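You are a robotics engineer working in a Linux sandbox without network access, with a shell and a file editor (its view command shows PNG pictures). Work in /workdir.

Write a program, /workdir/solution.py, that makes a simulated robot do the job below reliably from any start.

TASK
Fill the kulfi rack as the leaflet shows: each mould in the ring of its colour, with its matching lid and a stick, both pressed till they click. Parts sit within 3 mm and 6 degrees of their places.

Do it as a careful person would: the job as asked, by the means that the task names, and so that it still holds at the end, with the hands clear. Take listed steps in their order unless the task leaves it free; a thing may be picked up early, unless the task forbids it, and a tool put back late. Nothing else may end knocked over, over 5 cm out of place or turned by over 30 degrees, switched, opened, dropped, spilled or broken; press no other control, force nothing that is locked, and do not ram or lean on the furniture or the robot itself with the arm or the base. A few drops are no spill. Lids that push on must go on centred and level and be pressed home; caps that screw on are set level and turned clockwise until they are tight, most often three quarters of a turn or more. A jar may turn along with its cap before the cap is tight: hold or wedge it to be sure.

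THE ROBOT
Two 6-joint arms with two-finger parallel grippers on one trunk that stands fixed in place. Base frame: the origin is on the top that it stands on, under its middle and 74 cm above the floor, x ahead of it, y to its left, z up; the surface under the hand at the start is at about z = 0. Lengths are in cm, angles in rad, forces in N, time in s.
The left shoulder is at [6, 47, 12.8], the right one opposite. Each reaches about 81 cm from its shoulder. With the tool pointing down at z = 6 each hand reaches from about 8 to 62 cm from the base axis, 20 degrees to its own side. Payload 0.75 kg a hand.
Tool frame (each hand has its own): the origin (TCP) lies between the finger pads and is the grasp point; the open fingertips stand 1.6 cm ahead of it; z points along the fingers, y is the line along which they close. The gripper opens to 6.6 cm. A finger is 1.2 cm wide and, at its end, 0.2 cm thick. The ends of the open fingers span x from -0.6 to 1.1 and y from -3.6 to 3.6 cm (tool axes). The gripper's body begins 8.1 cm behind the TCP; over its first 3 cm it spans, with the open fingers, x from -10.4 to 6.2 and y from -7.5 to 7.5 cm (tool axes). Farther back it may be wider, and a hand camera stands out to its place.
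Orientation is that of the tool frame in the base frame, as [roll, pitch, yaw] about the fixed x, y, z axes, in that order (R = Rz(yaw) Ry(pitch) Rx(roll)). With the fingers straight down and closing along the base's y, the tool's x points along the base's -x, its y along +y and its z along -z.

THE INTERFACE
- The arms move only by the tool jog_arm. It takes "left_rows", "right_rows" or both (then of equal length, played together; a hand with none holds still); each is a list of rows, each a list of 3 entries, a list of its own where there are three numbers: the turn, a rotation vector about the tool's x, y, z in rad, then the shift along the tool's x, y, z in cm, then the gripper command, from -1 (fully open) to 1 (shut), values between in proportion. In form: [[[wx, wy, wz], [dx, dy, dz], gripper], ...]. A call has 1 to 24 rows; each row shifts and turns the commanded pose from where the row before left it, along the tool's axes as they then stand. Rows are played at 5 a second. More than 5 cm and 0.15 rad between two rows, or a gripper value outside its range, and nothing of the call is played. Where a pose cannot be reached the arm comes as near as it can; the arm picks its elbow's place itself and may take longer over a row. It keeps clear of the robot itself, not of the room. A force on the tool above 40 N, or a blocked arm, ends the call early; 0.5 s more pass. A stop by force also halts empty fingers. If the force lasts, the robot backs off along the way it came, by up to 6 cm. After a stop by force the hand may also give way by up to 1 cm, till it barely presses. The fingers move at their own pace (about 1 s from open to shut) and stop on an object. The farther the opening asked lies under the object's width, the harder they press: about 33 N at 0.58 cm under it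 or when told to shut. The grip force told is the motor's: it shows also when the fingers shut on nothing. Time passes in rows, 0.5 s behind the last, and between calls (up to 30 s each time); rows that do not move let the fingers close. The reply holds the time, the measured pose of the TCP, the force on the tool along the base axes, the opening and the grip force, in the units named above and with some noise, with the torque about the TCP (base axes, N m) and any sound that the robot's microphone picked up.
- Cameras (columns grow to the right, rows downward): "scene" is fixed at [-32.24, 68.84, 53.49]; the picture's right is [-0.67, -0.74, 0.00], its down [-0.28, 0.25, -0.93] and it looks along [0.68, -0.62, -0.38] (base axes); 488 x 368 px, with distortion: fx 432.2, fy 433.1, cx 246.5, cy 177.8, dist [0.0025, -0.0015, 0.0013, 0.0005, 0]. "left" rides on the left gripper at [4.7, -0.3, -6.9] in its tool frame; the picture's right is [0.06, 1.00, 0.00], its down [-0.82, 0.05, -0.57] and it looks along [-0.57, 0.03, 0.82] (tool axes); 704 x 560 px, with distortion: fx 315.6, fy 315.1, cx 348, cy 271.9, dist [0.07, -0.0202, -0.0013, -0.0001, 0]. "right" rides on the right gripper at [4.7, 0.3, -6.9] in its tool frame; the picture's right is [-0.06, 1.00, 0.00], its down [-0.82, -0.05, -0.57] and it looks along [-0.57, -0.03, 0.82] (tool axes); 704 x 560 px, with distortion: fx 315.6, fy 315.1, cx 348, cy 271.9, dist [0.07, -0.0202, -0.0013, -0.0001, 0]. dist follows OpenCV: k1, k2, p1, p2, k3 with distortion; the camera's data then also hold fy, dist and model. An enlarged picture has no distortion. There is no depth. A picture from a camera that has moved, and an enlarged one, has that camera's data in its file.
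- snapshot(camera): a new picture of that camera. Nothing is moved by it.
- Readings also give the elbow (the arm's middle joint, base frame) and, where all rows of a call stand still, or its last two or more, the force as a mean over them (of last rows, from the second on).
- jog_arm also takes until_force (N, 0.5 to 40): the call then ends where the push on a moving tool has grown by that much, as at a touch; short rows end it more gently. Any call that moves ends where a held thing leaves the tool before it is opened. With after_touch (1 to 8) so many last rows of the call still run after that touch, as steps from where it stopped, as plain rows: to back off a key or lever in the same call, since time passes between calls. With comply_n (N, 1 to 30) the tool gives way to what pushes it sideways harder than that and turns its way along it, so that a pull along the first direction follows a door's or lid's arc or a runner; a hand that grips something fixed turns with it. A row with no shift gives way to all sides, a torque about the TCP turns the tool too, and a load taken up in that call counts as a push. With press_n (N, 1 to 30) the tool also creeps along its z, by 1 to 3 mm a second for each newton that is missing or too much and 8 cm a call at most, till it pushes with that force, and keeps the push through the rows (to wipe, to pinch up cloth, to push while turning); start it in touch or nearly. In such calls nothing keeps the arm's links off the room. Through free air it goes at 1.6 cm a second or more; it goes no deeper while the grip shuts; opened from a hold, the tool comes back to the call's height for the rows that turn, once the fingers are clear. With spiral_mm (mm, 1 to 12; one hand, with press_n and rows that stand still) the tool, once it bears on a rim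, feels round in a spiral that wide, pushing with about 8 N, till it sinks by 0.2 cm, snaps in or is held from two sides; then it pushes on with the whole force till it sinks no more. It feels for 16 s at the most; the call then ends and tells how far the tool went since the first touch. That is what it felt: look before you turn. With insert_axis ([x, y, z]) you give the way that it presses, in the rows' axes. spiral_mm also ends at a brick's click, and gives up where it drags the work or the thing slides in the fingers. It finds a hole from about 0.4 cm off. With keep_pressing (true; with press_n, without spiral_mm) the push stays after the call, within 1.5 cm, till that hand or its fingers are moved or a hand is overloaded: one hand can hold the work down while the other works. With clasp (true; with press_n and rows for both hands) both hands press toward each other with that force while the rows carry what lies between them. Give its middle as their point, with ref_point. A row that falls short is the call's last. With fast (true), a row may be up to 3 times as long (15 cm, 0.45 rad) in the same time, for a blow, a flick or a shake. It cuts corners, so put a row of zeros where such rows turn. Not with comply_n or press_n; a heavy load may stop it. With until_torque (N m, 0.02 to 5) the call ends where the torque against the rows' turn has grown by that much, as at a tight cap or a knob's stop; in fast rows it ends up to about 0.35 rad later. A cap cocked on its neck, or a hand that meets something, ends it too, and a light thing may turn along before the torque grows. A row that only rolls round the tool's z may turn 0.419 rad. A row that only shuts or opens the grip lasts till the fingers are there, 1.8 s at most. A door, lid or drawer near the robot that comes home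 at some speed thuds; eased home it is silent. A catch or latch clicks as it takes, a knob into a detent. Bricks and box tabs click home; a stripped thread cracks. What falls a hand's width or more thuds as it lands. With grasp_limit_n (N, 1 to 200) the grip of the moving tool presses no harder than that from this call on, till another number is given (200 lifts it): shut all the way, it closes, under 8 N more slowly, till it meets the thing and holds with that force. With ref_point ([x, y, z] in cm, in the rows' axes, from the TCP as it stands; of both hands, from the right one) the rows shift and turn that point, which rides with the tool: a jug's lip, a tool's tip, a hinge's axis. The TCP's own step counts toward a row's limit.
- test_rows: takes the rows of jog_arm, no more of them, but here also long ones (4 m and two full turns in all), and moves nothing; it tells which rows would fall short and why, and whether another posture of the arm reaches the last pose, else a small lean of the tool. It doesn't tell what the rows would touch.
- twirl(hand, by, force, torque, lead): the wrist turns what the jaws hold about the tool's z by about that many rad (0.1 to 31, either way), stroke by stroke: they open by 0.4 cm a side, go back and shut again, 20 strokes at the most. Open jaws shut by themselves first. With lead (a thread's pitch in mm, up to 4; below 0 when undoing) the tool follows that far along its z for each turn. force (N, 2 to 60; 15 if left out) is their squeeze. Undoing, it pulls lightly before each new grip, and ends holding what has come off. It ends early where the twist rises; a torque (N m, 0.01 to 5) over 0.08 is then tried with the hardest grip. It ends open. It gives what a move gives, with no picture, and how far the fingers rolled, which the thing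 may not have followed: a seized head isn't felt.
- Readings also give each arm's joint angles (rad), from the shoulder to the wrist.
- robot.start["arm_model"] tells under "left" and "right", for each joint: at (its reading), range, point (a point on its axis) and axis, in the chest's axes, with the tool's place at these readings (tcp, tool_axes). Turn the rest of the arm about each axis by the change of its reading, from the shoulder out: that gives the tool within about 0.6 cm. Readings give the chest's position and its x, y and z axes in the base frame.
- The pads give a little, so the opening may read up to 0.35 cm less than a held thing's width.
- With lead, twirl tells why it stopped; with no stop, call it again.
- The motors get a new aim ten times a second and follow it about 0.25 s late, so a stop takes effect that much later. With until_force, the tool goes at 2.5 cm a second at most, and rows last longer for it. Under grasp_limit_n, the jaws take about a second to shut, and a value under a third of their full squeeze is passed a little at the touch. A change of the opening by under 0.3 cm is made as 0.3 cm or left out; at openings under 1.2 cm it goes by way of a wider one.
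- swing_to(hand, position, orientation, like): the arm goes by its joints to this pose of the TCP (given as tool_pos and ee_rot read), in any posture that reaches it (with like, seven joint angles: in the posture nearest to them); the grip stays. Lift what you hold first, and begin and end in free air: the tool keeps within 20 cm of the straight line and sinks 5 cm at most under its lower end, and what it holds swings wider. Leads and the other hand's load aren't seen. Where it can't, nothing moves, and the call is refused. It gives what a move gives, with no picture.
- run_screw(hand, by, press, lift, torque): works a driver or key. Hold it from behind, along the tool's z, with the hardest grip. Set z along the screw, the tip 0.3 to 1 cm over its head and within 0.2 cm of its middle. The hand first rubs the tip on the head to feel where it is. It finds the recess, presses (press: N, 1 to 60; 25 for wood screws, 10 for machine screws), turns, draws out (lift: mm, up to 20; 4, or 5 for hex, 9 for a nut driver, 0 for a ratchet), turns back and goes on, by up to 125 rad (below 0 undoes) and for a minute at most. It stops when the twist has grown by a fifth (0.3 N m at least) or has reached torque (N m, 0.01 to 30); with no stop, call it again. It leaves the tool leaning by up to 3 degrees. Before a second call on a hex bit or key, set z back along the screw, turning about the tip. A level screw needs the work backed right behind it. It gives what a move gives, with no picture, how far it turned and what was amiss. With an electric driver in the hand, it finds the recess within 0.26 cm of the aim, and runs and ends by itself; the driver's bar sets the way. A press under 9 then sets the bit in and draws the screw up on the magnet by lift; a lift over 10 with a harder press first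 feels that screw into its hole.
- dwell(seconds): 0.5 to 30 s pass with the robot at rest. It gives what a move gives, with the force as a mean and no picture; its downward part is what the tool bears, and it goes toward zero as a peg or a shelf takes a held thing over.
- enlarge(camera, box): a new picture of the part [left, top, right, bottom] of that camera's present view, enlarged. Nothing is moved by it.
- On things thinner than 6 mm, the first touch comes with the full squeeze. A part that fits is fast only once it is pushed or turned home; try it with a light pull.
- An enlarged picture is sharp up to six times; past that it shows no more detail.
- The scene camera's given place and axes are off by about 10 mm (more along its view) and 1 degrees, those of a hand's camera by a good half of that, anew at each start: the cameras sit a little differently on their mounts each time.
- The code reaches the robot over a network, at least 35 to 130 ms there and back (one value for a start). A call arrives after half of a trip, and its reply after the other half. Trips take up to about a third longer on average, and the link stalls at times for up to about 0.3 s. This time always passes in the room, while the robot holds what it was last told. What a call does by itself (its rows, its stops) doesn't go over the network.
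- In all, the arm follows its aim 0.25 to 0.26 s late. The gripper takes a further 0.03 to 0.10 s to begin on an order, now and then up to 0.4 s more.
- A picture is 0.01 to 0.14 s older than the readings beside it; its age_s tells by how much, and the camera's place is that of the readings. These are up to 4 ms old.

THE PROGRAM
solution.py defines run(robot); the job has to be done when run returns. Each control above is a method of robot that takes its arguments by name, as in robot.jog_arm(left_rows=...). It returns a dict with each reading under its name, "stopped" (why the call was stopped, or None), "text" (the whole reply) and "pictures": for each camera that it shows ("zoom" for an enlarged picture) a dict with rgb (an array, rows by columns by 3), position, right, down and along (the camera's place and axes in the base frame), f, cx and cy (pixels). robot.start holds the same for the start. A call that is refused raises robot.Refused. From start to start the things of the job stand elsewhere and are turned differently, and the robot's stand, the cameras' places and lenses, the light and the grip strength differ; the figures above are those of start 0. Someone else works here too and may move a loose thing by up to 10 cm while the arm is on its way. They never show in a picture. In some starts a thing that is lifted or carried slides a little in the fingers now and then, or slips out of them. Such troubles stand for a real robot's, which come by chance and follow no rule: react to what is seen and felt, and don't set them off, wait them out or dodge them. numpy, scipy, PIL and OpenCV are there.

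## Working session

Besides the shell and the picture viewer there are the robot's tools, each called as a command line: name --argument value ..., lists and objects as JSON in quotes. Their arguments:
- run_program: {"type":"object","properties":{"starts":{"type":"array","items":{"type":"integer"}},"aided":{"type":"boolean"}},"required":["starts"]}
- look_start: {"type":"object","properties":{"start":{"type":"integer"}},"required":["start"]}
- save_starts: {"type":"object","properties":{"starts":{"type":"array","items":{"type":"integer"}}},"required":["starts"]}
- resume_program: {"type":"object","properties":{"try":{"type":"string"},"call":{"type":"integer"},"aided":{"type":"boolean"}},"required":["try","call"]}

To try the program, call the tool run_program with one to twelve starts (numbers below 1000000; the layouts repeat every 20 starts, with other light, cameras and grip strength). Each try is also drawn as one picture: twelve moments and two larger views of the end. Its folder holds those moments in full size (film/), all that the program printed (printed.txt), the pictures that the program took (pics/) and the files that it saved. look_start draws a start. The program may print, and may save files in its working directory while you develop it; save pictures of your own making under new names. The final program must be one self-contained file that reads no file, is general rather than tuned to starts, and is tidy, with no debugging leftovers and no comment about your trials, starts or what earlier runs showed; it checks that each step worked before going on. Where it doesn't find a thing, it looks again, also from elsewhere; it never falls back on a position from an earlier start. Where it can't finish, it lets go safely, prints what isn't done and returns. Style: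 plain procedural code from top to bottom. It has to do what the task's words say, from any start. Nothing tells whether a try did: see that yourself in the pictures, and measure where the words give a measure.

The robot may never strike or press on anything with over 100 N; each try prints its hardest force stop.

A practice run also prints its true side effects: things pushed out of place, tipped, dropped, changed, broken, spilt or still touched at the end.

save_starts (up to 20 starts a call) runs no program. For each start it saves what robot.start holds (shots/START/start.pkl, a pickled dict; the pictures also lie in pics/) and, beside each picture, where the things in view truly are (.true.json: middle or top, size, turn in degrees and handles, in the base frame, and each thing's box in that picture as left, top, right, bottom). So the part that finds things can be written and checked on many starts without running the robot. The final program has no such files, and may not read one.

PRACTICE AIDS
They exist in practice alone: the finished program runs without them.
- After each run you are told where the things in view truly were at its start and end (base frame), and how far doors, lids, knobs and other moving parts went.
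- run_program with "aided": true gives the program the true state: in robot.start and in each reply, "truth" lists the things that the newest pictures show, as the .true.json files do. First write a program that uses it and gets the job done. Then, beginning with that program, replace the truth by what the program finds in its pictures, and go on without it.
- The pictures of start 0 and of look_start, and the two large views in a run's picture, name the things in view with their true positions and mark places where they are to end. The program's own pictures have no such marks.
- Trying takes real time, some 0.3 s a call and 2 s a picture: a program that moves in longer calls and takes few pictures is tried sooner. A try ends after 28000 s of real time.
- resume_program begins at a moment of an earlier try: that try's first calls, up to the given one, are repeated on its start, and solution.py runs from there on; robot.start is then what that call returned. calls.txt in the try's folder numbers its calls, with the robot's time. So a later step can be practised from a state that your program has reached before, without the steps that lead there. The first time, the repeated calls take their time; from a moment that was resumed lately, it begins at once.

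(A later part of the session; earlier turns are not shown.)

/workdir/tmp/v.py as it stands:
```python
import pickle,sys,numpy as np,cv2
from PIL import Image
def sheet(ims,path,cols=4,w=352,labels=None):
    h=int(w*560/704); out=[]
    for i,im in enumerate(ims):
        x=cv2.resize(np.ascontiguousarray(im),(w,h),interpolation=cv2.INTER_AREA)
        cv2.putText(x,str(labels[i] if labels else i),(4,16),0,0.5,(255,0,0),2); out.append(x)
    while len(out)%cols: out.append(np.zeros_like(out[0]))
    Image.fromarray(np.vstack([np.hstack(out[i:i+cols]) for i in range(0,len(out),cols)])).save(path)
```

```bash
cd /workdir && cat src/c_see.py
```

```text
# ---------------------------------------------------------------- pictures

def camera_pose(picture):
    axes = np.array([picture["right"], picture["down"], picture["along"]], float).T
    return np.array(picture["position"], float), turn(turn_vector(axes))


def make_view(arm, picture):
    """A hand camera's picture without distortion, with the pose that was read for it."""
    lens = np.array([[picture["f"], 0, picture["cx"]], [0, picture.get("fy", picture["f"]), picture["cy"]], [0, 0, 1]])
    rgb = picture["rgb"].astype(np.float32) / 255
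    border = np.zeros(rgb.shape[:2], np.uint8)
    if picture.get("dist") is not None:
        maps = cv2.initUndistortRectifyMap(lens, np.array(picture["dist"], float), None, lens, rgb.shape[1::-1], cv2.CV_32FC1)
        rgb = np.clip(cv2.remap(rgb, *maps, cv2.INTER_CUBIC, borderMode=cv2.BORDER_REPLICATE), 0, 1)
        border = cv2.dilate(cv2.remap(border, *maps, cv2.INTER_NEAREST, borderValue=1), np.ones((7, 7)))
    pos, rot = camera_pose(picture)
    rot = rot @ arm["mount_given"][1].T
    smooth = cv2.GaussianBlur(rgb, (0, 0), 0.8)
    view = {"lens": lens, "light": rgb ** 2.2, "rgb": smooth, "hsv": cv2.cvtColor(smooth, cv2.COLOR_RGB2HSV),
            "read": (pos - rot @ arm["mount_given"][0], rot), "width": arm["width"], "hidden": border, "maps": {}}
    return locate_view(arm, view)


def locate_view(arm, view):
    """Give a view the true poses of tool and camera, by the arm's present corrections."""
    pos, rot = view["read"][0] + arm["offset"], arm["skew"] @ view["read"][1]
    view["tool"], view["camera"] = (pos, rot), (pos + rot @ arm["mount"][0], rot @ arm["mount"][1])
    return view


def look(arm):
    return without_fingers(make_view(arm, arm["robot"].snapshot(camera=arm["side"])["pictures"][arm["side"]]))


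def likeness(view, colour):
    """How much each pixel looks like a colour, a white stick or a dark finger."""
    if colour not in view["maps"]:
        hue, saturation, value = view["hsv"].transpose(2, 0, 1)
        if colour == "dark":
            like = np.clip(1.2 - 1.6 * value, 0, 1)
        elif colour == "white":
            like = np.clip(1 - 1.6 * saturation, 0, 1) * np.clip(value / 0.3 - 0.5, 0, 1)
        elif colour == "any":
            like = np.full_like(value, 0.5)
        else:
            middle, tolerance = HUES[colour]
            off = np.abs((hue - middle + 180) % 360 - 180)
            like = np.clip((tolerance - off) / 8 + 0.5, 0, 1) * saturation * np.clip(value / 0.12 - 0.5, 0, 1)
        view["maps"][colour] = like.astype(np.float32)
    return view["maps"][colour]


def project(view, points):
    local = (points - view["camera"][0]) @ view["camera"][1]
    return local[..., :2] / np.maximum(local[..., 2:], 0.5) * view["lens"].diagonal()[:2] + view["lens"][:2, 2]


def sample(image, pixels):
    return cv2.remap(image, pixels.astype(np.float32), None, cv2.INTER_LINEAR)


def in_picture(view, pixels, margin=6):
    return ((pixels > margin) & (pixels < np.array(view["hsv"].shape[1::-1]) - margin)).all(-1)


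def without(view, *bodies):
    """A copy of a view in which all that lies behind these convex bodies, each given by points, is disregarded."""
    hidden = view["hidden"].copy()
    for points in bodies:
        corners = cv2.convexHull(np.clip(project(view, points), -4000, 4000).round().astype(np.int32))
        cv2.fillConvexPoly(hidden, corners, 1)
        cv2.polylines(hidden, [corners], True, 1, 9)
    return {**view, "hidden": hidden}


def finger_points(opening, side):
    """Points on the edges of one finger, in the tool's axes."""
    return np.array([(x + slope * back, side * (opening / 2 + depth * (0.2 + 0.457 * back)), FINGERTIP[2] - back)
                     for x, slope in ((0.874, 0.194), (-0.13, -0.338)) for depth in (0, 1) for back in np.arange(0, 8.5)])


def without_fingers(view):
    pos, rot = view["tool"]
    return without(view, *[finger_points(view["width"], side) @ rot.T + pos for side in (-1, 1)])


def visible(view, pixels):
    return in_picture(view, pixels) & (sample(view["hidden"], pixels[None])[0] == 0)


def body_points(pose, section, count=64):
    return np.vstack([circle(*level, count) for level in section]) @ pose[1].T + pose[0]


def rim_contour(view, points, colour, outward=1):
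    """A closed curve as (points, normals in the picture, colour); the normals lead out of the colour."""
    pixels = project(view, points)
    along = np.roll(pixels, -1, 0) - np.roll(pixels, 1, 0)
    normals = unit(along[:, ::-1] * [1, -1] + 1e-9)
    return points, normals * outward * np.sign(((pixels - pixels.mean(0)) * normals).sum()), colour


def hull_contour(view, pose, section, colour, count=96):
    """The outline of a convex turned body."""
    points = body_points(pose, section)
    pixels = project(view, points)
    order = cv2.convexHull(pixels.astype(np.float32), returnPoints=False)[:, 0]
    order = np.r_[order, order[0]]
    length = np.r_[0, np.cumsum(np.linalg.norm(np.diff(pixels[order], axis=0), axis=1))]
    spots = np.linspace(0, length[-1], count, endpoint=False)
    return rim_contour(view, np.transpose([np.interp(spots, length, column) for column in points[order].T]), colour)


def trimmed(view, contour, other, inside):
    """The part of a contour that the picture shows inside, or outside, another one."""
    polygon = project(view, other[0]).astype(np.float32)
    depth = np.array([cv2.pointPolygonTest(polygon, (float(u), float(v)), True) for u, v in project(view, contour[0])])
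    keep = depth > 0 if inside else depth < -2
    return contour[0][keep], contour[1][keep], contour[2]


def finger_contours(view, pose, colour):
    contours = []
    for side in (-1, 1):
        mirror = np.array([1, side, 1])
        front, back = (np.array([x, view["width"] / 2, FINGERTIP[2]]) for x in (0.874, -0.13))
        for start, way, first, last, outward in ((front, back - front, 0.2, 0.8, 1), (back, [-0.338, 0.088, -1], 0.2, 2.5, 1),
                                                 (front + [0, 0.18, 0], [0.194, 0.457, -1], 0.15, 1.5, -1)):
            points = (start + np.linspace(first, last, 12)[:, None] * way) * mirror @ pose[1].T + pose[0]
            along = np.gradient(project(view, points), axis=0)
            contours.append((points, unit(along[:, ::-1] * [-1, 1]) * outward * side, colour))
    return contours


def rack_contours(view, pose, colour=None):
    return [rim_contour(view, (circle(0, radius) + [*spot, 0]) @ pose[1].T + pose[0], name, outward)
            for name, spot in RINGS.items() for radius, outward in ((RING_OUTER, 1), (RING_INNER, -1))]


def mould_contours(view, pose, colour):
    lip, filling = (rim_contour(view, circle(height, BORE) @ pose[1].T + pose[0], colour, -1) for height in (0, FILLING))
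    return [hull_contour(view, pose, MOULD, colour), trimmed(view, lip, filling, True), trimmed(view, filling, lip, True)]


def above_rack(contour, rim):
    """The part of a seated mould's contour that stands out of the rack."""
    keep = (contour[0] - rim[0]) @ rim[1][:, 2] > RACK_TOP - SEAT + 0.3
    return contour[0][keep], contour[1][keep], contour[2]


def seated_contours(view, pose, colour):
    outline, *inner = mould_contours(view, pose, colour)
    return [above_rack(outline, pose), *inner]


def lid_contours(view, pose, colour):
    return [hull_contour(view, pose, LID, colour)]


def covered_contours(view, pose, colour):
    """A seated mould with its lid on, and the ring that it stands in; the pose is the lid's."""
    rim = (pose[0] + pose[1][:, 2] * LID_DEPTH, pose[1])
    lid, mould = hull_contour(view, pose, LID, colour), hull_contour(view, rim, MOULD, colour)
    ring = rim_contour(view, circle(RACK_TOP - SEAT, RING_OUTER) @ rim[1].T + rim[0], colour)
    ring = trimmed(view, trimmed(view, ring, mould, False), lid, False)
    return [trimmed(view, lid, mould, False), above_rack(trimmed(view, mould, lid, False), rim), ring]


def stick_contours(view, pose, colour):
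    flange, handle = hull_contour(view, pose, FLANGE, colour, 40), hull_contour(view, pose, HANDLE, colour, 64)
    return [trimmed(view, flange, handle, False), trimmed(view, handle, flange, False)]


def whole_stick_contours(view, pose, colour):
    shaft = trimmed(view, hull_contour(view, pose, SHAFT, colour), hull_contour(view, pose, FLANGE, colour, 40), False)
    return stick_contours(view, pose, colour) + [shaft]


def find_edges(view, colour, pixels, normals, reach, contrast_weight):
    """How far along each normal the colour ends, to a fraction of a pixel, and where such an edge was found.

    With a contrast weight, a mere change of shade on the colour counts as an edge too.
    """
    offsets = np.arange(-reach - 5, reach + 5.1, 0.5)
    lines = pixels[:, None] + offsets[None, :, None] * normals[:, None]
    like, light = sample(likeness(view, colour), lines), sample(view["light"], lines)
    kernel = np.array([[1, 1, 1, 1, 0.5, 0, -0.5, -1, -1, -1, -1]]) / 4.5
    shading = np.linalg.norm(cv2.filter2D(light ** 0.45, -1, kernel), axis=2)
    on_colour = np.clip(cv2.filter2D(like, -1, np.maximum(kernel, 0)) / 0.15 - 1, 0, 1)
    drop = np.maximum(cv2.filter2D(like, -1, kernel), 0) + contrast_weight * on_colour * np.maximum(shading - 0.02, 0)
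    index = (drop * (np.abs(offsets) <= reach) * (1 - 0.3 * np.abs(offsets) / reach)).argmax(1)
    rows = np.arange(len(pixels))
    found = (drop[rows, index] > 0.13) & (np.abs(offsets[index]) < reach) & in_picture(view, lines[rows, index])
    shift = np.zeros(len(pixels))
    for _ in range(2):
        index = np.clip(index + np.round(2 * shift).astype(int), 7, len(offsets) - 8)
        strip = light[rows[:, None], index[:, None] + np.arange(-7, 8)]
        beyond = strip[:, -3:].mean(1, keepdims=True)
        contrast = strip[:, :3].mean(1, keepdims=True) - beyond
        share = ((strip[:, 2:-2] - beyond) * contrast).sum(2) / ((contrast ** 2).sum(2) + 1e-9)
        shift = (np.clip(share, -0.1, 1.1).sum(1) - 5.5) / 2
    return offsets[index] + shift, found


def fit(view, contours_of, pose, colour, spread, reaches=(12, 6, 3, 2.5), contrast_weight=2.0):
    """Move a pose till its contours lie on the picture's edges.

    spread tells how far the pose may be off, in x, y, z and about them. Returns the pose and the
    share of the contour points that lie on an edge; points out of sight count little.
    """
    state, prior = np.zeros(6), np.diag(1 / np.square(spread))
    pos, rot = pose
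    for reach in reaches:
        points, normals, edges, total = [np.zeros((0, 3))], [np.zeros((0, 2))], [np.zeros((0, 2))], 0
        for curve, across, name in contours_of(view, (pos, rot), colour):
            if len(curve):
                pixels = project(view, curve)
                distance, found = find_edges(view, name, pixels, across, reach, contrast_weight * min(1, 4 / reach))
                shown = visible(view, pixels)
                total += np.count_nonzero(shown) + 0.2 * np.count_nonzero(~shown)
                found &= shown
                points.append(curve[found])
                normals.append(across[found])
                edges.append((pixels + distance[:, None] * across)[found])
        points, normals, edges = (np.vstack(points) - pos) @ rot, np.vstack(normals), np.vstack(edges)
        for scale in np.geomspace(reach / 2, max(0.4, reach / 8), 5):
            levers = points @ rot.T
            miss = ((edges - project(view, pos + levers)) * normals).sum(1)
            slope = np.stack([((project(view, pos + levers + 0.01 * axis) - project(view, pos + levers)) * normals).sum(1)
                              for axis in EYE], 1) * 100
            slope = np.hstack([slope, np.cross(levers, slope)])
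            weighted = slope.T / (1 + (miss / scale) ** 2) ** 2
            state += np.linalg.solve(weighted @ slope + prior, weighted @ miss - prior @ state)
            pos, rot = pose[0] + state[:3], turn(state[3:]) @ pose[1]
    return (pos, rot), np.count_nonzero(np.abs(miss) < 1.0) / max(total, 1)


def polish(view, contours_of, found, colour, spread):
    """Try to better a fit, given as (pose, support), from poses that look much alike in this picture."""
    right = view["camera"][1][:, 0]
    for _ in range(2):
        (pos, rot), support = found
        ray = unit(pos - view["camera"][0])
        for shift, tilt in [(sign * shift, sign * tilt) for sign in (1, -1)
                            for shift, tilt in ((0.4 * ray, 0), (0.3 * rot[:, 2], 0), (0 * ray, 0.07))]:
            if found[1] < 0.85:
                trial = fit(view, contours_of, (pos + shift, turn(right * tilt) @ rot), colour, spread, (8, 5, 3, 2.5))
                found = max(found, trial, key=lambda item: item[1])
        if found[1] < support + 0.03:
            break
    return found


def ring_scores(view, colour, centres, coloured, plain):
    """For each centre, how much more colour lies at the coloured radii round it than at the plain ones."""
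    like = cv2.GaussianBlur(likeness(view, colour), (0, 0), 0.7)
    pixels = {radius: project(view, centres[:, None] + circle(0, radius, 16)) for radius in coloured + plain}
    band = np.max([sample(like, pixels[radius]) for radius in coloured], 0)
    steps = [((band - sample(like, pixels[radius])) * in_picture(view, pixels[radius], 1)).mean(1) for radius in plain]
    return np.min(steps, 0)


def grid_round(centre, span, step):
    offsets = np.arange(-span, span + step / 2, step)
    x, y = np.meshgrid(offsets, offsets, indexing="ij")
    return centre + np.c_[x.ravel(), y.ravel(), np.zeros(x.size)]


def best_spots(scores, centres, count, apart):
    spots, scores = [], scores.copy()
    while len(spots) < count and scores.max() > 0.06:
        spots.append(centres[scores.argmax()])
        scores[np.linalg.norm(centres - spots[-1], axis=1) < apart] = 0
    return spots


def search_rack(view, near, span):
    """The rack's pose from its coloured rings, or None."""
    step, reach = 0.4, span + 9
    centres = grid_round(np.array([near[0], near[1], RACK_TOP]), reach, step)
    size = int(np.sqrt(len(centres)))
    maps = {name: ring_scores(view, name, centres, (2.5,), (3.4,)).reshape(size, size).astype(np.float32) for name in RINGS}
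    maps = {name: cv2.dilate(scores, np.ones((3, 3))) + scores for name, scores in maps.items()}
    best = (0, None)
    for heading in np.radians(np.arange(0, 360, 3)):
        rot = turn(UP * heading)
        total = sum(np.roll(maps[name], -np.round((rot @ [*spot, 0])[:2] / step).astype(int), (0, 1)) for name, spot in RINGS.items())
        if total.max() > best[0]:
            best = (total.max(), (centres[total.argmax()], rot))
    if best[1] is None:
        return None
    pose, support = fit(view, rack_contours, best[1], None, [2, 2, 1.5, 0.1, 0.1, 0.1], (12, 10, 6, 3, 2.5), 0.0)
    return pose if support > 0.3 and lean_of(pose[1]) < 0.2 and abs(pose[0][2] - RACK_TOP) < 3.5 else None


OUTLINES = {"mould": mould_contours, "seated": seated_contours, "lid": lid_contours, "covered": covered_contours,
            "stick": stick_contours, "whole stick": whole_stick_contours}


def outline_steps(view, colour, pixels, normals, gap):
    """How clearly a colour ends at these pixels."""
    inside, outside = pixels - gap * normals, pixels + (gap + 1) * normals
    if colour == "any":
        return np.minimum(np.linalg.norm(sample(view["rgb"], inside) - sample(view["rgb"], outside), axis=-1), 0.15) * 3
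    return sample(likeness(view, colour), inside) - sample(likeness(view, colour), outside)


def search_parts(view, kind, colour, near, span, count=3):
    """Upright parts of one kind and colour round a place and at its height, as (pose, support), the best first."""
    centres, scores = [near[None]], [np.zeros(1)]
    for middle in grid_round(near, 3 * np.ceil(span / 3 - 0.5), 3.0):
        if in_picture(view, project(view, middle), -40):
            points, normals = (np.vstack(column)[::2] for column in list(zip(*OUTLINES[kind](view, (middle, EYE), colour)))[:2])
            centres.append(grid_round(middle, 1.4, 0.2))
            pixels = project(view, points + (centres[-1] - middle)[:, None])
            gap = max(2.0, 0.14 * view["lens"][0, 0] / np.linalg.norm(middle - view["camera"][0]))
            shown = in_picture(view, pixels) & (sample(view["hidden"], pixels) == 0)
            within = np.abs(centres[-1] - near).max(1) < span
            scores.append((outline_steps(view, colour, pixels, normals, gap) * shown).mean(1) * within)
    found = []
    for spot in best_spots(np.concatenate(scores), np.vstack(centres), count, 0.7 if kind == "stick" else 2.0):
        pose, support = fit(view, OUTLINES[kind], (spot, EYE), colour, [1, 1, 0.5, 0.04, 0.04, 1e-4], (8, 5, 3, 2.5),
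                            0.0 if colour == "white" else 2.0)
        if support > 0.4 and abs(pose[0][2] - near[2]) < 1.5:
            found.append((pose, support))
    return sorted(found, key=lambda item: -item[1])


def calibrate_mount(arm, views):
    """Find the camera's true place on the hand from the fingertips that it sees."""
    shifts = np.stack(np.meshgrid(*[np.arange(-1.6, 1.61, 0.16)] * 3), -1).reshape(-1, 1, 3)
    mounts = []
    for view in views:
        pos, rot = locate_view(arm, view)["tool"]
        contours = finger_contours(view, (pos, rot), "dark")
        points, normals = (np.vstack([contour[part] for contour in contours]) for part in (0, 1))
        pixels, dark = project(view, points + shifts), cv2.GaussianBlur(likeness(view, "dark"), (0, 0), 2)
        shift = shifts[(sample(dark, pixels - 4 * normals) - sample(dark, pixels + 4 * normals)).mean(1).argmax(), 0]
        (pos, rot), support = fit(view, finger_contours, (pos + shift, rot), "dark", [1, 1, 1, 0.01, 0.01, 0.01], (8, 4, 2.5), 0.0)
        if support > 0.6:
            mounts.append(np.r_[rot.T @ (view["camera"][0] - pos), turn_vector(rot.T @ view["camera"][1] @ arm["mount"][1].T)])
    if mounts:
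        middle = np.median(mounts, 0)
        arm["mount"] = (middle[:3], turn(middle[3:]) @ arm["mount"][1])
    return bool(mounts)
```

```bash
cd /workdir && cat src/d_plan.py src/e_survey.py
```

```text
# ---------------------------------------------------------------- planning

def ring_place(scene, colour, height=RACK_TOP):
    pos, rot = scene["rack"]
    return pos + rot @ [*RINGS[colour], height - RACK_TOP]


def bearing(arm, place):
    """The heading and the level distance from an arm's shoulder to a place."""
    way = place[:2] - arm["points"][1][:2]
    return np.arctan2(way[1], way[0]), np.linalg.norm(way)


def along(heading):
    return np.array([np.cos(heading), np.sin(heading), 0.0])


def grasp_pose(kind, place, rot):
    """The tool's pose that has an upright part at this place between the pads."""
    return place + UP * PARTS[kind]["grip"] - rot @ [FINGERTIP[0], 0, PARTS[kind]["pad"]], rot


def least_lean(arm, place):
    """How far the tool must lean away from the shoulder to bring its TCP to a place."""
    distance, height = bearing(arm, place)[1], place[2] - arm["points"][1][2]
    for lean in np.radians(np.arange(0, 62, 2)):
        if np.hypot(distance - HAND_LENGTH * np.sin(lean), height + HAND_LENGTH * np.cos(lean)) < WRIST_REACH + 1.2 * lean:
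            break
    return lean


def obstacles(scene, spared):
    """Upright cylinders (x, y, radius, top) round all that stands on the table, but for the part at one place."""
    pos, rot = scene["rack"]
    rows = [(*(pos + rot @ [x, y, 0])[:2], 4.6, RACK_TOP) for x in (-7.6, -2.5, 2.5, 7.6) for y in (-3.3, 3.3)]
    rows += [(*place[:2], 3.0, BLOCK_TOP) for place in scene["block"]]
    for kind in ("mould", "lid", "stick"):
        rows += [(*place[:2], PARTS[kind]["radius"], place[2] + PARTS[kind]["top"])
                 for place in scene[kind].values() if np.linalg.norm(place[:2] - spared[:2]) > 1.5]
    # The robot's post, and whatever lies beyond the parts: the leaflet ahead, other things to the right.
    far, right = max(x + radius for x, _, radius, _ in rows), min(y - radius for _, y, radius, _ in rows)
    return np.array(rows + [(0, 0, 5, 40), (30, right - 204, 200, 8)] + [(far + 199 + top / 2, 0, 200, top) for top in (5, 10, 15, 20, 27)])


def hand_points(opening):
    """Points on the gripper's body, its camera and its fingers, in the tool's axes."""
    body = [(x, y, z) for x in np.linspace(-10.4, 6.2, 8) for y in np.linspace(-7.5, 7.5, 7) for z in (-8.1, -11.1, -14)
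            if x > -4 or abs(y) < 3]
    return np.vstack([body, finger_points(opening, -1), finger_points(opening, 1), [(5.5, y, -6.5) for y in (-1.5, 0, 1.5)]])


def clearance(pose, opening, cylinders):
    points = (hand_points(opening) @ pose[1].T + pose[0])[:, None]
    aside = np.linalg.norm(points[..., :2] - cylinders[:, :2], axis=2) - cylinders[:, 2]
    return np.maximum(aside, points[..., 2] - cylinders[:, 3]).min()


def follow(arm, joints, poses):
    """Lead the joints along straight lines through poses; returns them and their least margin to limits and a straight wrist."""
    margin = np.inf
    for pos, rot in poses:
        start, facing, _ = forward(arm, joints)
        spin = turn_vector(rot @ facing.T)
        count = int(2 + np.linalg.norm(pos - start) / 6 + np.linalg.norm(spin) / 0.3)
        for share in np.arange(1, count + 1) / count:
            aim = start + share * (pos - start)
            joints = inverse(arm, aim, turn(share * spin) @ facing, joints)
            margin = min(margin, (joints - arm["range"][:, 0]).min(), (arm["range"][:, 1] - joints).min(), joints[4] - 0.15)
            if margin < 0 or np.linalg.norm(forward(arm, joints)[0] - aim) > 0.1:
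                return joints, -1.0
    return joints, margin


def route_to(arm, pose):
    """Poses that lead the empty hand to a pose: straight, or with the tool upright on the way."""
    if follow(arm, arm["joints"], [pose])[1] > 0.05:
        return [pose]
    route = []
    for pos, _ in (tool_pose(arm), pose):
        heading, distance = bearing(arm, pos)
        route.append((pos - along(heading) * max(0, distance - 42), attitude(heading, 0)))
    return route + [pose]


def carry_route(arm, kind, target, lean):
    """Poses that bring a part over its target, the last stretch straight away from the shoulder."""
    heading, over = bearing(arm, target)[0], np.array([*target[:2], PARTS[kind]["carry"]])
    return [grasp_pose(kind, over - back * along(heading), attitude(heading, lean)) for back in (8, 0)]


def plan_grasp(arm, scene, kind, place, target):
    """The tool's attitude for taking a part so that it can be set down upright at the target, or None."""
    lean = max(least_lean(arm, grasp_pose(kind, np.array([*spot[:2], PARTS[kind]["carry"]]), attitude(bearing(arm, spot)[0], 0.5))[0])
               for spot in (place, target))
    radial, cylinders = bearing(arm, place)[0], obstacles(scene, place)
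    options = []
    for more in (0.0, 0.12, 0.24):
        for swing in np.radians(np.arange(-140, 141, 10)):
            rot = attitude(radial + swing, lean + more)
            room = clearance(grasp_pose(kind, place, rot), PARTS[kind]["open"], cylinders)
            options.append((min(room, 2.0) - 0.3 * abs(swing) - 4 * more, room, swing, lean + more))
    for _, room, swing, lean in sorted(options, reverse=True):
        rot = attitude(radial + swing, lean)
        low, high = grasp_pose(kind, place, rot), grasp_pose(kind, np.array([*place[:2], PARTS[kind]["carry"]]), rot)
        upright = inverse(arm, high[0], attitude(radial, 0), arm["zero"] + [radial - arm["zero"][0], 0, 0, 0, 0, 0])
        if room > 0.2 and follow(arm, upright, [high, low, high] + carry_route(arm, kind, target, lean))[1] > 0.12:
            return rot, lean
    return None

# ---------------------------------------------------------------- finding things

def rise(arm, height):
    """Lift the TCP to a height, drawing it toward the shoulder as far as the reach asks."""
    pos, rot = tool_pose(arm)
    if pos[2] < height - 1:
        top = np.array([*pos[:2], height])
        wrist = top - HAND_LENGTH * rot[:, 2]
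        heading, distance = bearing(arm, wrist)
        excess = distance - np.sqrt(WRIST_REACH ** 2 - (wrist[2] - arm["points"][1][2]) ** 2)
        travel(arm, (top - along(heading) * max(0, excess), rot))


def go_to(arm, pose):
    """Bring the empty hand to a pose, over the tops of all things."""
    rise(arm, SAFE_HEIGHT)
    travel(arm, *route_to(arm, pose), pace=4.0)


def park(arm):
    go_to(arm, (np.array([24.0, np.sign(arm["points"][1][1]) * 42, 25.0]), attitude(0, 0)))


def look_from(arm, x, y, height, heading):
    """A picture with the tool upright, from this place or from as near to it as the arm reaches."""
    pos = np.array([x, y, height], float)
    way, distance = bearing(arm, pos)
    reach = np.sqrt(WRIST_REACH ** 2 - (height + HAND_LENGTH - arm["points"][1][2]) ** 2)
    go_to(arm, (pos - along(way) * max(0, distance - reach), attitude(heading, 0)))
    arm["robot"].dwell(seconds=0.5)
    return look(arm)


def find_rack(arm):
    """Look over the middle of the table, from several places if need be; returns the rack's pose."""
    for x, y in ((32, 6), (20, 4), (44, 6), (32, -8), (32, 20)):
        heading = bearing(arm, np.array([x, y]))[0]
        view = look_from(arm, *([x, y] - 11 * along(heading)[:2]), 25, heading)
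        if arm["mount"] is arm["mount_given"]:
            calibrate_mount(arm, [view])
        rack = search_rack(without_fingers(locate_view(arm, view)), (x, y), 16)
        if rack is not None:
            return rack
    raise RuntimeError("the rack was not found")


def calibrate(arm):
    """Find how the tool truly stands against its readings, from three pictures of the empty rack; returns the rack's pose."""
    for _ in range(3):
        centre = find_rack(arm)[0]
        heading, distance = bearing(arm, centre)
        views = []
        for back, aside in ((0, -8), (0, 8), (9, 0)):
            spot = centre - along(heading) * (max(7, distance - 50) + back) + along(heading + np.pi / 2) * aside
            views.append(look_from(arm, *spot[:2], 21, heading - aside / 30))
        calibrate_mount(arm, views)
        racks = [search_rack(without_fingers(locate_view(arm, view)), centre, 3) for view in views]
        if any(rack is None for rack in racks):
            continue
        seen = np.array([(view["tool"][0] - pos) @ rot for view, (pos, rot) in zip(views, racks)])
        read = np.array([view["read"][0] for view in views])
        moments = (seen - seen.mean(0)).T @ (read - read.mean(0))
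        facing = turn(UP * np.arctan2(moments[0, 1] - moments[1, 0], moments[0, 0] + moments[1, 1]))
        centres = read - seen @ facing.T
        if np.abs(centres - centres.mean(0)).max() < 0.6:
            skews = [facing @ rot.T @ view["tool"][1] @ view["read"][1].T for view, (_, rot) in zip(views, racks)]
            arm["skew"] = Rotation.from_matrix(skews).mean().as_matrix()
            arm["offset"] = UP * (RACK_TOP - centres[:, 2].mean())
            return centres.mean(0) + arm["offset"], facing
    raise RuntimeError("the rack was not seen well enough")


def in_rack(scene, place):
    local = (place - scene["rack"][0]) @ scene["rack"][1]
    return abs(local[0]) < 12 and abs(local[1]) < 7.5


def survey(arm, scene, kind, wanted):
    """Find the waiting parts of one kind: moulds and lids of the wanted colours, or the wanted number of sticks."""
    sign = np.sign(arm["points"][1][1])
    middle, height = (34, 27) if kind == "mould" else (-18, 22)
    found = {}
    for x, y in [(x, y) for y in (middle, middle - 14 * sign, middle + 14 * sign) for x in (21, 34, 45)]:
        view, near = look_from(arm, x, y, height, 0), np.array([x + 5, y, PARTS[kind]["rest"]])
        for colour, count in [("white", 8)] if kind == "stick" else [(colour, 3) for colour in wanted]:
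            for (place, _), support in search_parts(view, kind, colour, near, 18, count):
                key = colour
                if kind == "stick":
                    key = next((key for key in found if np.linalg.norm(found[key][1] - place) < 2.2), len(found))
                if support > found.get(key, [0.5])[0] and not in_rack(scene, place):
                    found[key] = (support, np.array([*place[:2], PARTS[kind]["rest"]]))
        if sum(support > 0.6 for support, _ in found.values()) >= len(wanted):
            break
    if kind == "stick":
        found = dict(zip(wanted, sorted(found.values(), key=lambda item: -item[0])))
    scene[kind].update({key: place for key, (_, place) in found.items()})
    if len(found) < len(wanted):
        raise RuntimeError(f"not every {kind} was found")
```

```bash
cd /workdir && cat src/f_steps.py src/z_dev.py tmp/build.py
```

```text
# ---------------------------------------------------------------- taking and placing

def raised(pose, height):
    return pose[0] + UP * height, pose[1]


def held_pose(tool, hold):
    """A held part's pose, from the tool's pose and the part's pose in the tool's axes."""
    return tool[0] + tool[1] @ hold[0], tool[1] @ hold[1]


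def hold_of(tool, part):
    return tool[1].T @ (part[0] - tool[0]), tool[1].T @ part[1]


def spot_part(view, kind, colour, place, span, heights=(0, -0.6, 0.6)):
    """The pose of a standing part near where it was last seen, or None."""
    found = [item for height in heights for item in search_parts(view, kind, colour, place + UP * height, span)]
    if not found:
        return None
    pose, support = polish(view, OUTLINES[kind], max(found, key=lambda item: item[1]), colour, [0.5, 0.5, 0.5, 0.04, 0.04, 1e-4])
    return pose if support > 0.5 else None


def spot_held(view, kind, colour, hold):
    """The held part's pose in the tool's axes, sought round the last one, or None."""
    pos, rot = held_pose(view["tool"], hold)
    best = (None, 0.4)
    for shift, tilt in [(0, 0), (-0.4, 0), (0.4, 0), (0, 0.15), (0, -0.15), (-0.9, 0)]:
        guess = (pos + UP * shift, turn(view["tool"][1][:, 1] * tilt) @ rot)
        best = max(best, fit(view, OUTLINES[kind], guess, colour, [0.5, 0.5, 0.5, 0.1, 0.1, 0.1], (24, 12, 6, 3, 2.5)), key=lambda item: item[1])
        if best[1] > 0.65:
            break
    return best[0] and hold_of(view["tool"], best[0])


def take(arm, scene, kind, key, target):
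    """Grip a waiting part and lift it; returns its pose in the tool's axes and the tool's lean, or None."""
    part, colour, place = PARTS[kind], "any" if kind == "stick" else key, scene[kind][key]
    plan = plan_grasp(arm, scene, kind, place, target)
    if plan is None:
        raise RuntimeError(f"there is no room to take the {colour} {kind}")
    rot, lean = plan
    arm["opening"] = part["open"]
    go_to(arm, grasp_pose(kind, np.array([*place[:2], max(part["carry"], 19)]), rot))
    step_to(arm, *grasp_pose(kind, place + 4 * UP - 4 * rot[:, 2] * [1, 1, 0], rot), pace=2.5)
    for height, span in ((1.5, 2.0), (0.0, 1.0), (0.0, 1.0)):
        seen = spot_part(look(arm), kind, colour, place, span)
        if seen is None:
            return None
        place = seen[0]
        settle(arm, *raised(grasp_pose(kind, place, rot), height), within=0.15 if height else 0.1)
    hold = hold_of(tool_pose(arm), seen)
    set_fingers(arm, 0.0)
    if abs(arm["width"] - part["width"]) < 0.45:
        lift = part["carry"] - place[2]
        step_to(arm, *raised(tool_pose(arm), min(lift, 5.5)), pace=1.5)
        travel(arm, raised(grasp_pose(kind, place, rot), lift))
        hold = spot_held(look(arm), kind, colour, hold)
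        if hold:
            return hold, lean
    set_fingers(arm, part["open"])
    return None


def bring(arm, hold, goal, height, within=0.08):
    """Move the held part onto the axis of a goal pose, at a height over it."""
    pos, rot = tool_pose(arm)
    axis = (rot @ hold[1])[:, 2]
    rot = levelling(goal[1][:, 2]).T @ levelling(axis) @ rot
    return settle(arm, goal[0] + goal[1][:, 2] * height - rot @ hold[0], rot, within)


def seated_bodies(scene):
    return [body_points((ring_place(scene, colour, SEAT), EYE), MOULD, 16) for colour in scene["seated"]]


def spot_rack(view, scene, *bodies):
    """The rack's pose near where it was last seen, or None."""
    view = without(view, *seated_bodies(scene), *bodies)
    pose, support = fit(view, rack_contours, scene["rack"], None, [0.7, 0.7, 0.5, 0.02, 0.02, 0.04], (20, 12, 6, 3, 2.5), 0.0)
    return pose if support > 0.2 else None


def place_mould(arm, scene, colour):
    taken = take(arm, scene, "mould", colour, ring_place(scene, colour))
    if taken is None:
        return False
    hold, lean = taken
    travel(arm, *carry_route(arm, "mould", ring_place(scene, colour), lean))
    for height in (6.5, 3.0, 0.8):
        view = look(arm)
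        hold = spot_held(view, "mould" if height > 4 else "seated", colour, hold)
        rack = spot_rack(view, scene, body_points(held_pose(view["tool"], hold), MOULD))
        if rack is not None:
            scene["rack"] = rack
        goal = (ring_place(scene, colour, SEAT), scene["rack"][1])
        bring(arm, hold, goal, height, 0.12)
    step_to(arm, *raised(tool_pose(arm), -0.6))
    step_to(arm, *raised(tool_pose(arm), -0.4))
    look(arm)
    set_fingers(arm, 5.4)
    step_to(arm, *raised(tool_pose(arm), 4))
    view = look(arm)
    seen = spot_part(view, "seated", colour, goal[0], 1.0)
    scene["seated"].append(colour)
    rack = spot_rack(view, scene)
    print(colour, None if seen is None or rack is None else (seen[0] - rack[0]) @ rack[1] - [*RINGS[colour], 0])
    scene["mould"][colour] = goal[0]
    return True


def farthest_first(arm, scene, colours):
    return sorted(colours, key=lambda colour: -bearing(arm, ring_place(scene, colour))[1])


def run(robot):
    left, right = make_arm(robot, "left"), make_arm(robot, "right")
    scene = {"mould": {}, "lid": {}, "stick": {}, "seated": []}
    park(left)
    scene["rack"] = calibrate(right)
    survey(right, scene, "lid", HUES)
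    survey(right, scene, "stick", range(5))
    scene["block"] = list(scene["stick"].values())
    park(right)
    scene["rack"] = calibrate(left)
    survey(left, scene, "mould", HUES)
    checkpoint("surveyed", left, right, scene)
    for group in MOULD_STEPS:
        for colour in farthest_first(left, scene, group):
            place_mould(left, scene, colour)
    park(left)
    checkpoint("moulds", left, right, scene)

# ---- dev hooks
import pickle, traceback, time, base64, sys
np.set_printoptions(linewidth=200, suppress=True, precision=2)
LOG = {"calls": [], "views": {}, "fits": [], "marks": {}, "n": 0}
class Proxy:
    def __init__(s, robot): s.r = robot; s.start = robot.start; s.Refused = robot.Refused
    def __getattr__(s, name):
        def call(**k):
            reply = getattr(s.r, name)(**k); LOG["n"] += 1
            f = sys._getframe(1); where = []
            while f and len(where) < 7: where.append(f"{f.f_code.co_name}:{f.f_lineno}"); f = f.f_back
            LOG["calls"].append((LOG["n"], name, k, {a: b for a, b in reply.items() if a != "pictures"}, where))
            if reply.get("stopped"): print("STOP", LOG["n"], reply["stopped"], where[1:5])
            return reply
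        return call
_make_view, _fit, _run = make_view, fit, run
def make_view(arm, picture):
    view = _make_view(arm, picture); view["id"] = LOG["n"]
    LOG["views"][LOG["n"]] = dict(side=arm["side"], pic={k: v for k, v in picture.items() if k != "rgb"}, width=arm["width"], read=view["read"], mount_given=arm["mount_given"])
    return view
def fit(view, contours_of, pose, colour, spread, reaches=(12, 6, 3, 2.5), contrast_weight=2.0):
    out = _fit(view, contours_of, pose, colour, spread, reaches, contrast_weight)
    LOG["fits"].append(dict(id=view["id"], what=contours_of.__name__, start=pose, colour=colour, spread=spread, reaches=reaches, pose=out[0], support=out[1],
                            tool=view["tool"], camera=view["camera"], hidden=cv2.imencode(".png", view["hidden"])[1].tobytes(), by=sys._getframe(1).f_code.co_name))
    return out
def checkpoint(name, left, right, scene):
    LOG["marks"][name] = pickle.dumps((LOG["n"], [{k: v for k, v in a.items() if k != "robot"} for a in (left, right)], scene))
    print("mark", name, LOG["n"])
def run(robot):
    robot = Proxy(robot); t0 = time.process_time()
    try:
        if "STATE" in globals():
            LOG["n"], (left, right), scene = pickle.loads(base64.b64decode(STATE))
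            left["robot"] = right["robot"] = robot
            resume(left, right, scene)
        else:
            _run(robot)
    except Exception:
        print(traceback.format_exc()[-900:])
    print("cpu", round(time.process_time() - t0), "calls", LOG["n"])
    pickle.dump(LOG, open("log.pkl", "wb"))
def zoom(arm, point, half=110):
    v = look(arm); u = np.clip(project(v, point), [half, half * .8], [704 - half, 560 - half * .8])
    z = arm["robot"].enlarge(camera=arm["side"], box=[int(u[0] - half), int(u[1] - half * .8), int(u[0] + half), int(u[1] + half * .8)])
    return make_view(arm, z["pictures"]["zoom"])
def tell(tag, arm, r):
    print(tag, LOG["n"], tool_pose(arm)[0], "lag", arm["aim"][0] - arm["read"][0], "F", arm["force"].round(0), arm["width"], {k: v for k, v in r.items() if not k.startswith(("left", "right", "chest", "t", "pic")) and v})
def truth(arm, word):
    r = arm["robot"].snapshot(camera=arm["side"]); make_view(arm, r["pictures"][arm["side"]])
    t = r.get("truth"); t = t["things"] if isinstance(t, dict) else t
    print("  truth", [(x["name"].split()[-1], x["centre"], x["tilt"]) for x in t or [] if word in x["name"]])
import sys,glob,pickle,base64
# build.py [dev|final] [run mark resume_file]
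mode=sys.argv[1]
s='\n'.join(open(f).read().rstrip('\n')+'\n' for f in sorted(glob.glob('/workdir/src/[a-y]_*.py')))
if mode=='dev':
    s+=open('/workdir/src/z_dev.py').read()
    if len(sys.argv)>2:
        m=pickle.load(open(f'/workdir/runs/{sys.argv[2]}/log.pkl','rb'))['marks'][sys.argv[3]]
        print('resume at call',pickle.loads(m)[0])
        s+=f'\nSTATE={base64.b64encode(m)!r}\n'+open(sys.argv[4]).read()
else:
    s=''.join(l for l in s.splitlines(True) if 'checkpoint(' not in l)
compile(s,'solution.py','exec'); open('/workdir/solution.py','w').write(s)
```

```bash
cd /workdir && for f in r2 r5 r8; do echo "=== $f"; cat tmp/$f.py; done; cat tmp/s.py tmp/c.py tmp/dbg.py tmp/t14.py
```

```text
=== r2
def resume(left, right, scene):
    colour = "green"; target = scene["mould"][colour]
    hold, lean = take(right, scene, "lid", colour, target)
    print("hold", hold[0], lean)
    travel(right, *carry_route(right, "lid", target, lean))
    h = bearing(left, target)[0]
    go_to(left, (target - along(h) * 11 + UP * 10, attitude(h, 0.9)))
    travel(left, (target - along(h) * 9 + UP * 4.5, attitude(h, 1.0)))
    goal = (target, EYE)
    for height in (4.5, 1.5, 0.5):
        view = look(right)
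        hold = spot_held(view, "lid", colour, hold) or hold
        seen = spot_part(without(view, body_points(held_pose(view["tool"], hold), LID)), "seated", colour, goal[0], 1.5)
        print("hold", hold[0], "seen", None if seen is None else seen[0])
        goal = seen or goal
        bring(right, hold, goal, height)
        zoom(left, goal[0] + UP * height, 90)
    look(right)
    checkpoint("lid0", left, right, scene)
    start = tool_pose(right)
    for k in range(1, 13):
        pos, rot = right["aim"]
        r = play_rows(right, [(pos - UP * 0.35, rot)]); tell("down", right, r)
        if k % 3 == 0: zoom(left, goal[0], 90)
    look(right)
=== r5
STIFFNESS = np.array([60, 240, 250, 12, 70, 10]) * 100.0
def press(arm):
    anchor, rot = arm["read"]
    lag = inverse(arm, *arm["aim"], arm["joints"]) - arm["joints"]
    aside = np.zeros(3)
    for push in range(4, 37, 4):
        joints = inverse(arm, np.array([*anchor[:2], arm["read"][0][2]]), rot, arm["joints"])
        aside += 0.8 * (anchor - arm["read"][0]) * [1, 1, 0]
        pos, facing = forward(arm, joints + lag - forward(arm, joints)[2][2] * push / STIFFNESS)[:2]
        r = play_rows(arm, [(pos + aside, facing)]); tell(f"push {push}", arm, r)
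        truth(arm, "green")
        if r["stopped"] or r.get("heard"): break
    play_rows(arm, [forward(arm, joints + lag)[:2]])
def resume(left, right, scene):
    colour = "green"; target = scene["mould"][colour]
    h = bearing(left, target)[0]; lean = least_lean(left, target + UP * 7); rot = attitude(h, lean); print("lean", lean)
    left["opening"] = 2.8
    go_to(left, (target + UP * 8 - along(h) * 3, rot))
    place = target - UP * 0.8
    for height in (3, 0.5):
        seen = spot_part(look(left), "lid", colour, place, 1.5); print("seen", seen and seen[0])
        place = seen[0] if seen else place
        settle(left, place + UP * (1.35 + height) - rot @ FINGERTIP, rot)
    for k in range(4):
        z = left["read"][0][2]
        r = step_to(left, np.array([*(place - rot @ FINGERTIP)[:2], tool_pose(left)[0][2] - 0.3]), rot); tell("touch", left, r)
        if z - left["read"][0][2] < 0.1: break
    press(left)
    step_to(left, *raised(tool_pose(left), 3))
    truth(left, "green")
    checkpoint("lid3", left, right, scene)
=== r8
STIFFNESS = np.array([60, 240, 250, 12, 70, 10]) * 100.0
def press(arm):
    anchor, rot = arm["read"]
    lag = inverse(arm, *arm["aim"], arm["joints"]) - arm["joints"]
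    aside = np.zeros(3)
    for push in range(4, 37, 4):
        joints = inverse(arm, np.array([*anchor[:2], arm["read"][0][2]]), rot, arm["joints"])
        aside += 0.8 * (anchor - arm["read"][0]) * [1, 1, 0]
        pos, facing = forward(arm, joints + lag - forward(arm, joints)[2][2] * push / STIFFNESS)[:2]
        r = play_rows(arm, [(pos + aside, facing)]); tell(f"push {push}", arm, r)
        tr(arm)
        if r["stopped"] or r.get("heard"): break
    play_rows(arm, [forward(arm, joints + lag)[:2]])
def tr(arm):
    r = arm["robot"].snapshot(camera=arm["side"]); make_view(arm, r["pictures"][arm["side"]])
    t = r.get("truth"); t = t["things"] if isinstance(t, dict) else t
    print("  T", [(x["centre"], x["tilt"]) for x in t if np.hypot(x["centre"][0] - 46.6, x["centre"][1] - 7.8) < 4 and x["centre"][2] > 8])
def resume(left, right, scene):
    colour = "green"; target = scene["mould"][colour]
    for k in scene["stick"]: scene["stick"][k][2] = 5.0
    park(left)
    key = min(scene["stick"], key=lambda k: scene["stick"][k][0])
    hold, lean = take(right, scene, "stick", key, target)
    route = carry_route(right, "stick", target, lean)
    travel(right, route[0])
    lid = (target - UP * 0.85, EYE); way = along(bearing(right, target)[0])
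    for back, height in ((3, 5.8), (0, 5.3), (0, 5.1)):
        view = look(right)
        hold = spot_held(view, "whole stick", "any", hold)
        view = without(view, *[body_points(held_pose(view["tool"], hold), s) for s in (SHAFT, FLANGE)])
        if back: lid = spot_part(view, "covered", colour, lid[0], 2.0)
        else: lid, s = fit(view, covered_contours, lid, colour, [.1, .1, .1, .005, .005, 1e-4], (8, 5, 3, 2.5)); print(s)
        print("lid", lid[0], np.degrees(lid[1][:2, 2]))
        goal = (lid[0] + lid[1][:, 2] * 1.6, lid[1])
        bring(right, hold, (goal[0] - way * back, goal[1]), height)
    tr(right)
    for height in (4.7, 4.3, 3.9, 3.0, 2.0, 1.0, 0.4):
        pos, rot = tool_pose(right)
        rot = levelling(goal[1][:, 2]).T @ levelling((rot @ hold[1])[:, 2]) @ rot
        r = step_to(right, goal[0] + goal[1][:, 2] * height - rot @ hold[0], rot)
        print(height, held_pose(tool_pose(right), hold)[0] - goal[0], right["force"].round(0), r.get("heard"))
        if height in (3.9, 2.0, 0.4): tr(right)
    set_fingers(right, 3.0); tr(right)
    step_to(right, *raised(tool_pose(right), 4.5), pace=1.5); tr(right)
    park(right)
    checkpoint("s2", left, right, scene)
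    h = bearing(left, target)[0]; rot = attitude(h, least_lean(left, target + UP * 9)); left["opening"] = 3.4
    place = target + UP * 0.75
    go_to(left, grasp_pose("stick", place + UP * 6, rot))
    for height in (3.5, 1.0, -0.4):
        seen = spot_part(look(left), "stick", "any", place, 1.5); print("seen", seen and seen[0])
        place = seen[0] if seen else place
        settle(left, *raised(grasp_pose("stick", place, rot), height))
    set_fingers(left, 0); tr(left)
    press(left)
    set_fingers(left, 3.0)
    step_to(left, *raised(tool_pose(left), 4.5), pace=1.5); tr(left)
    checkpoint("s3", left, right, scene)
import sys; sys.path.insert(0,'/workdir/tmp')
from dbg import *
S=load(); L=getlog(sys.argv[1]); a,b=int(sys.argv[2]),int(sys.argv[3]); ids=[i for i in L['views'] if a<=i<=b]
cols=int(sys.argv[4]) if len(sys.argv)>4 else 4
show(S,L,ids,cols=cols,w=1800//cols if cols>2 else 704,verbose=len(sys.argv)<=5)
import sys; sys.path.insert(0,'/workdir/tmp')
from dbg import *
L=getlog(sys.argv[1]); a,b=int(sys.argv[2]),int(sys.argv[3])
for n,name,k,r,w in L['calls']:
    if a<=n<=b:
        h='left' if 'left_rows' in k else 'right' if 'right_rows' in k else (sys.argv[4] if len(sys.argv)>4 else 'left')
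        if name in('snapshot','enlarge'): print(n,'snap',k['camera']); continue
        extra={x:y for x,y in r.items() if not x.startswith(('left','right','chest','text','t','stopped')) }
        print(n,name[:3],h[0],r['t'],np.array(r[h+'_tool_pos']),np.array(r[h+'_force']).round(0),r[h+'_gripper_width'],r['stopped'] or '',extra or '',[x.split(':')[0] for x in w[1:4]])
import pickle,sys,glob,os,time,json
import numpy as np,cv2
from PIL import Image
np.set_printoptions(linewidth=200,suppress=True,precision=2)
def load(parts=None):
    g={}
    for f in sorted(glob.glob('/workdir/src/[a-y]_*.py')): exec(compile(open(f).read(),f,'exec'),g)
    return g
class Rb: pass
def rb(st): r=Rb(); r.start=st; return r
def img(view): return (view['light']**(1/2.2)*255).astype(np.uint8).copy()
def draw(S,im,view,contours,col=(255,0,0)):
    for P,n,c in contours:
        if not len(P): continue
        U=S['project'](view,P); d,ok=S['find_edges'](view,c,U,n,2.5,2.0)
        for u,k,dd in zip(U,ok,d): cv2.circle(im,(int(round(u[0])),int(round(u[1]))),1,(0,255,255) if k and abs(dd)<.8 else col,-1)
    return im
from v import sheet
def getlog(run): 
    d=glob.glob(f'/workdir/runs/{run}*')[0]; L=pickle.load(open(d+'/log.pkl','rb')); L['dir']=d; fs=sorted([f for f in glob.glob(d+'/pics/*.png') if not os.path.basename(f).startswith('000')],key=lambda f:int(os.path.basename(f).split('_')[0])); L['files']=dict(zip(list(L['views'])[::-1],fs[::-1])); L['views']={k:v for k,v in L['views'].items() if v}; return L
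def getview(S,L,f):
    i=f['id'] if isinstance(f,dict) else f; v=L['views'][i]
    pic=dict(v['pic']); pic['rgb']=np.array(Image.open(L['files'][i]).convert('RGB'))
    arm=dict(mount_given=v['mount_given'],mount=v['mount_given'],width=v['width'],offset=np.zeros(3),skew=np.eye(3))
    view=S['make_view'](arm,pic)
    if isinstance(f,dict): view.update(tool=f['tool'],camera=f['camera'],hidden=cv2.imdecode(np.frombuffer(f['hidden'],np.uint8),0))
    return view
def show(S,L,ids,path='/workdir/tmp/a.png',cols=4,w=450,verbose=True,minsup=0.25):
    ims=[]
    for i in ids:
        fs=[f for f in L['fits'] if f['id']==i]; im=img(getview(S,L,i))
        for f in fs:
            if verbose: print(i,f['by'],f['what'][:5],f['colour'],f['pose'][0],np.degrees(f['pose'][1][:2,2]),round(f['support'],2))
            if f['support']<minsup: continue
            v=getview(S,L,f)
            for P,n,c in S[f['what']](v,f['pose'],f['colour']):
                if len(P): k=S['visible'](v,S['project'](v,P)); draw(S,im,v,[(P[k],n[k],c)])
        ims.append(im)
    sheet(ims,path,cols=cols,w=w,labels=list(ids))
from shape import *
S=load(); globals().update(S); L=getlog('016'); L0=getlog('013')
n,(left,right),scene=pickle.loads(L0['marks']['lid3'])
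def gv(i):
    v=getview(S,L,i); arm=left if L['views'][i]['side']=='left' else right
    return S['without_fingers'](S['locate_view'](arm,v))
def whole(view,pose,_):
    out=[];hulls=[]
    for c in sorted(RINGS,key=lambda c:np.linalg.norm(pose[0]+pose[1]@[*RINGS[c],0]-view['camera'][0])):
        rim=(pose[0]+pose[1]@[*RINGS[c],S['SEAT']-RACK_TOP],pose[1])
        if not in_picture(view,project(view,rim[0]),-60): continue
        lid=(rim[0]-rim[1][:,2]*S['LID_DEPTH'],rim[1])
        m=hull_contour(view,rim,MOULD,c)
        if c=='green': cs=covered_contours(view,lid,c)
        else: cs=seated_contours(view,rim,c)+[trimmed(view,rim_contour(view,circle(RACK_TOP-S['SEAT'],RING_OUTER)@rim[1].T+rim[0],c),m,False)]
        for h in hulls: cs=[trimmed(view,k,h,False) for k in cs]
        hulls.append(m); out+=cs
    return out
S['whole']=whole
items=[]
for i in L['views']:
    fs=[f for f in L['fits'] if f['id']==i]
    if fs and i>376:
        b=max(fs,key=lambda f:f['support']); print(i,L['views'][i]['side'],b['what'],b['support'],np.degrees(b['pose'][1][:2,2]))
        v=gv(i); ws=[f for f in fs if f['what'].startswith('whole')]
        if ws: v=without(v,*[body_points(ws[0]['pose'],s) for s in (SHAFT,FLANGE)])
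        t=time.time(); p,s=fit(v,whole,scene['rack'],None,[.7,.7,.7,.05,.05,.05],(20,12,6,3,2.5)); print('   rack',p[0],np.degrees(turn_vector(p[1])),np.degrees(p[1][:2,2]),s,time.time()-t)
        items.append([v,'whole',p,None])
overlay(S,items,cols=3,w=620)
```

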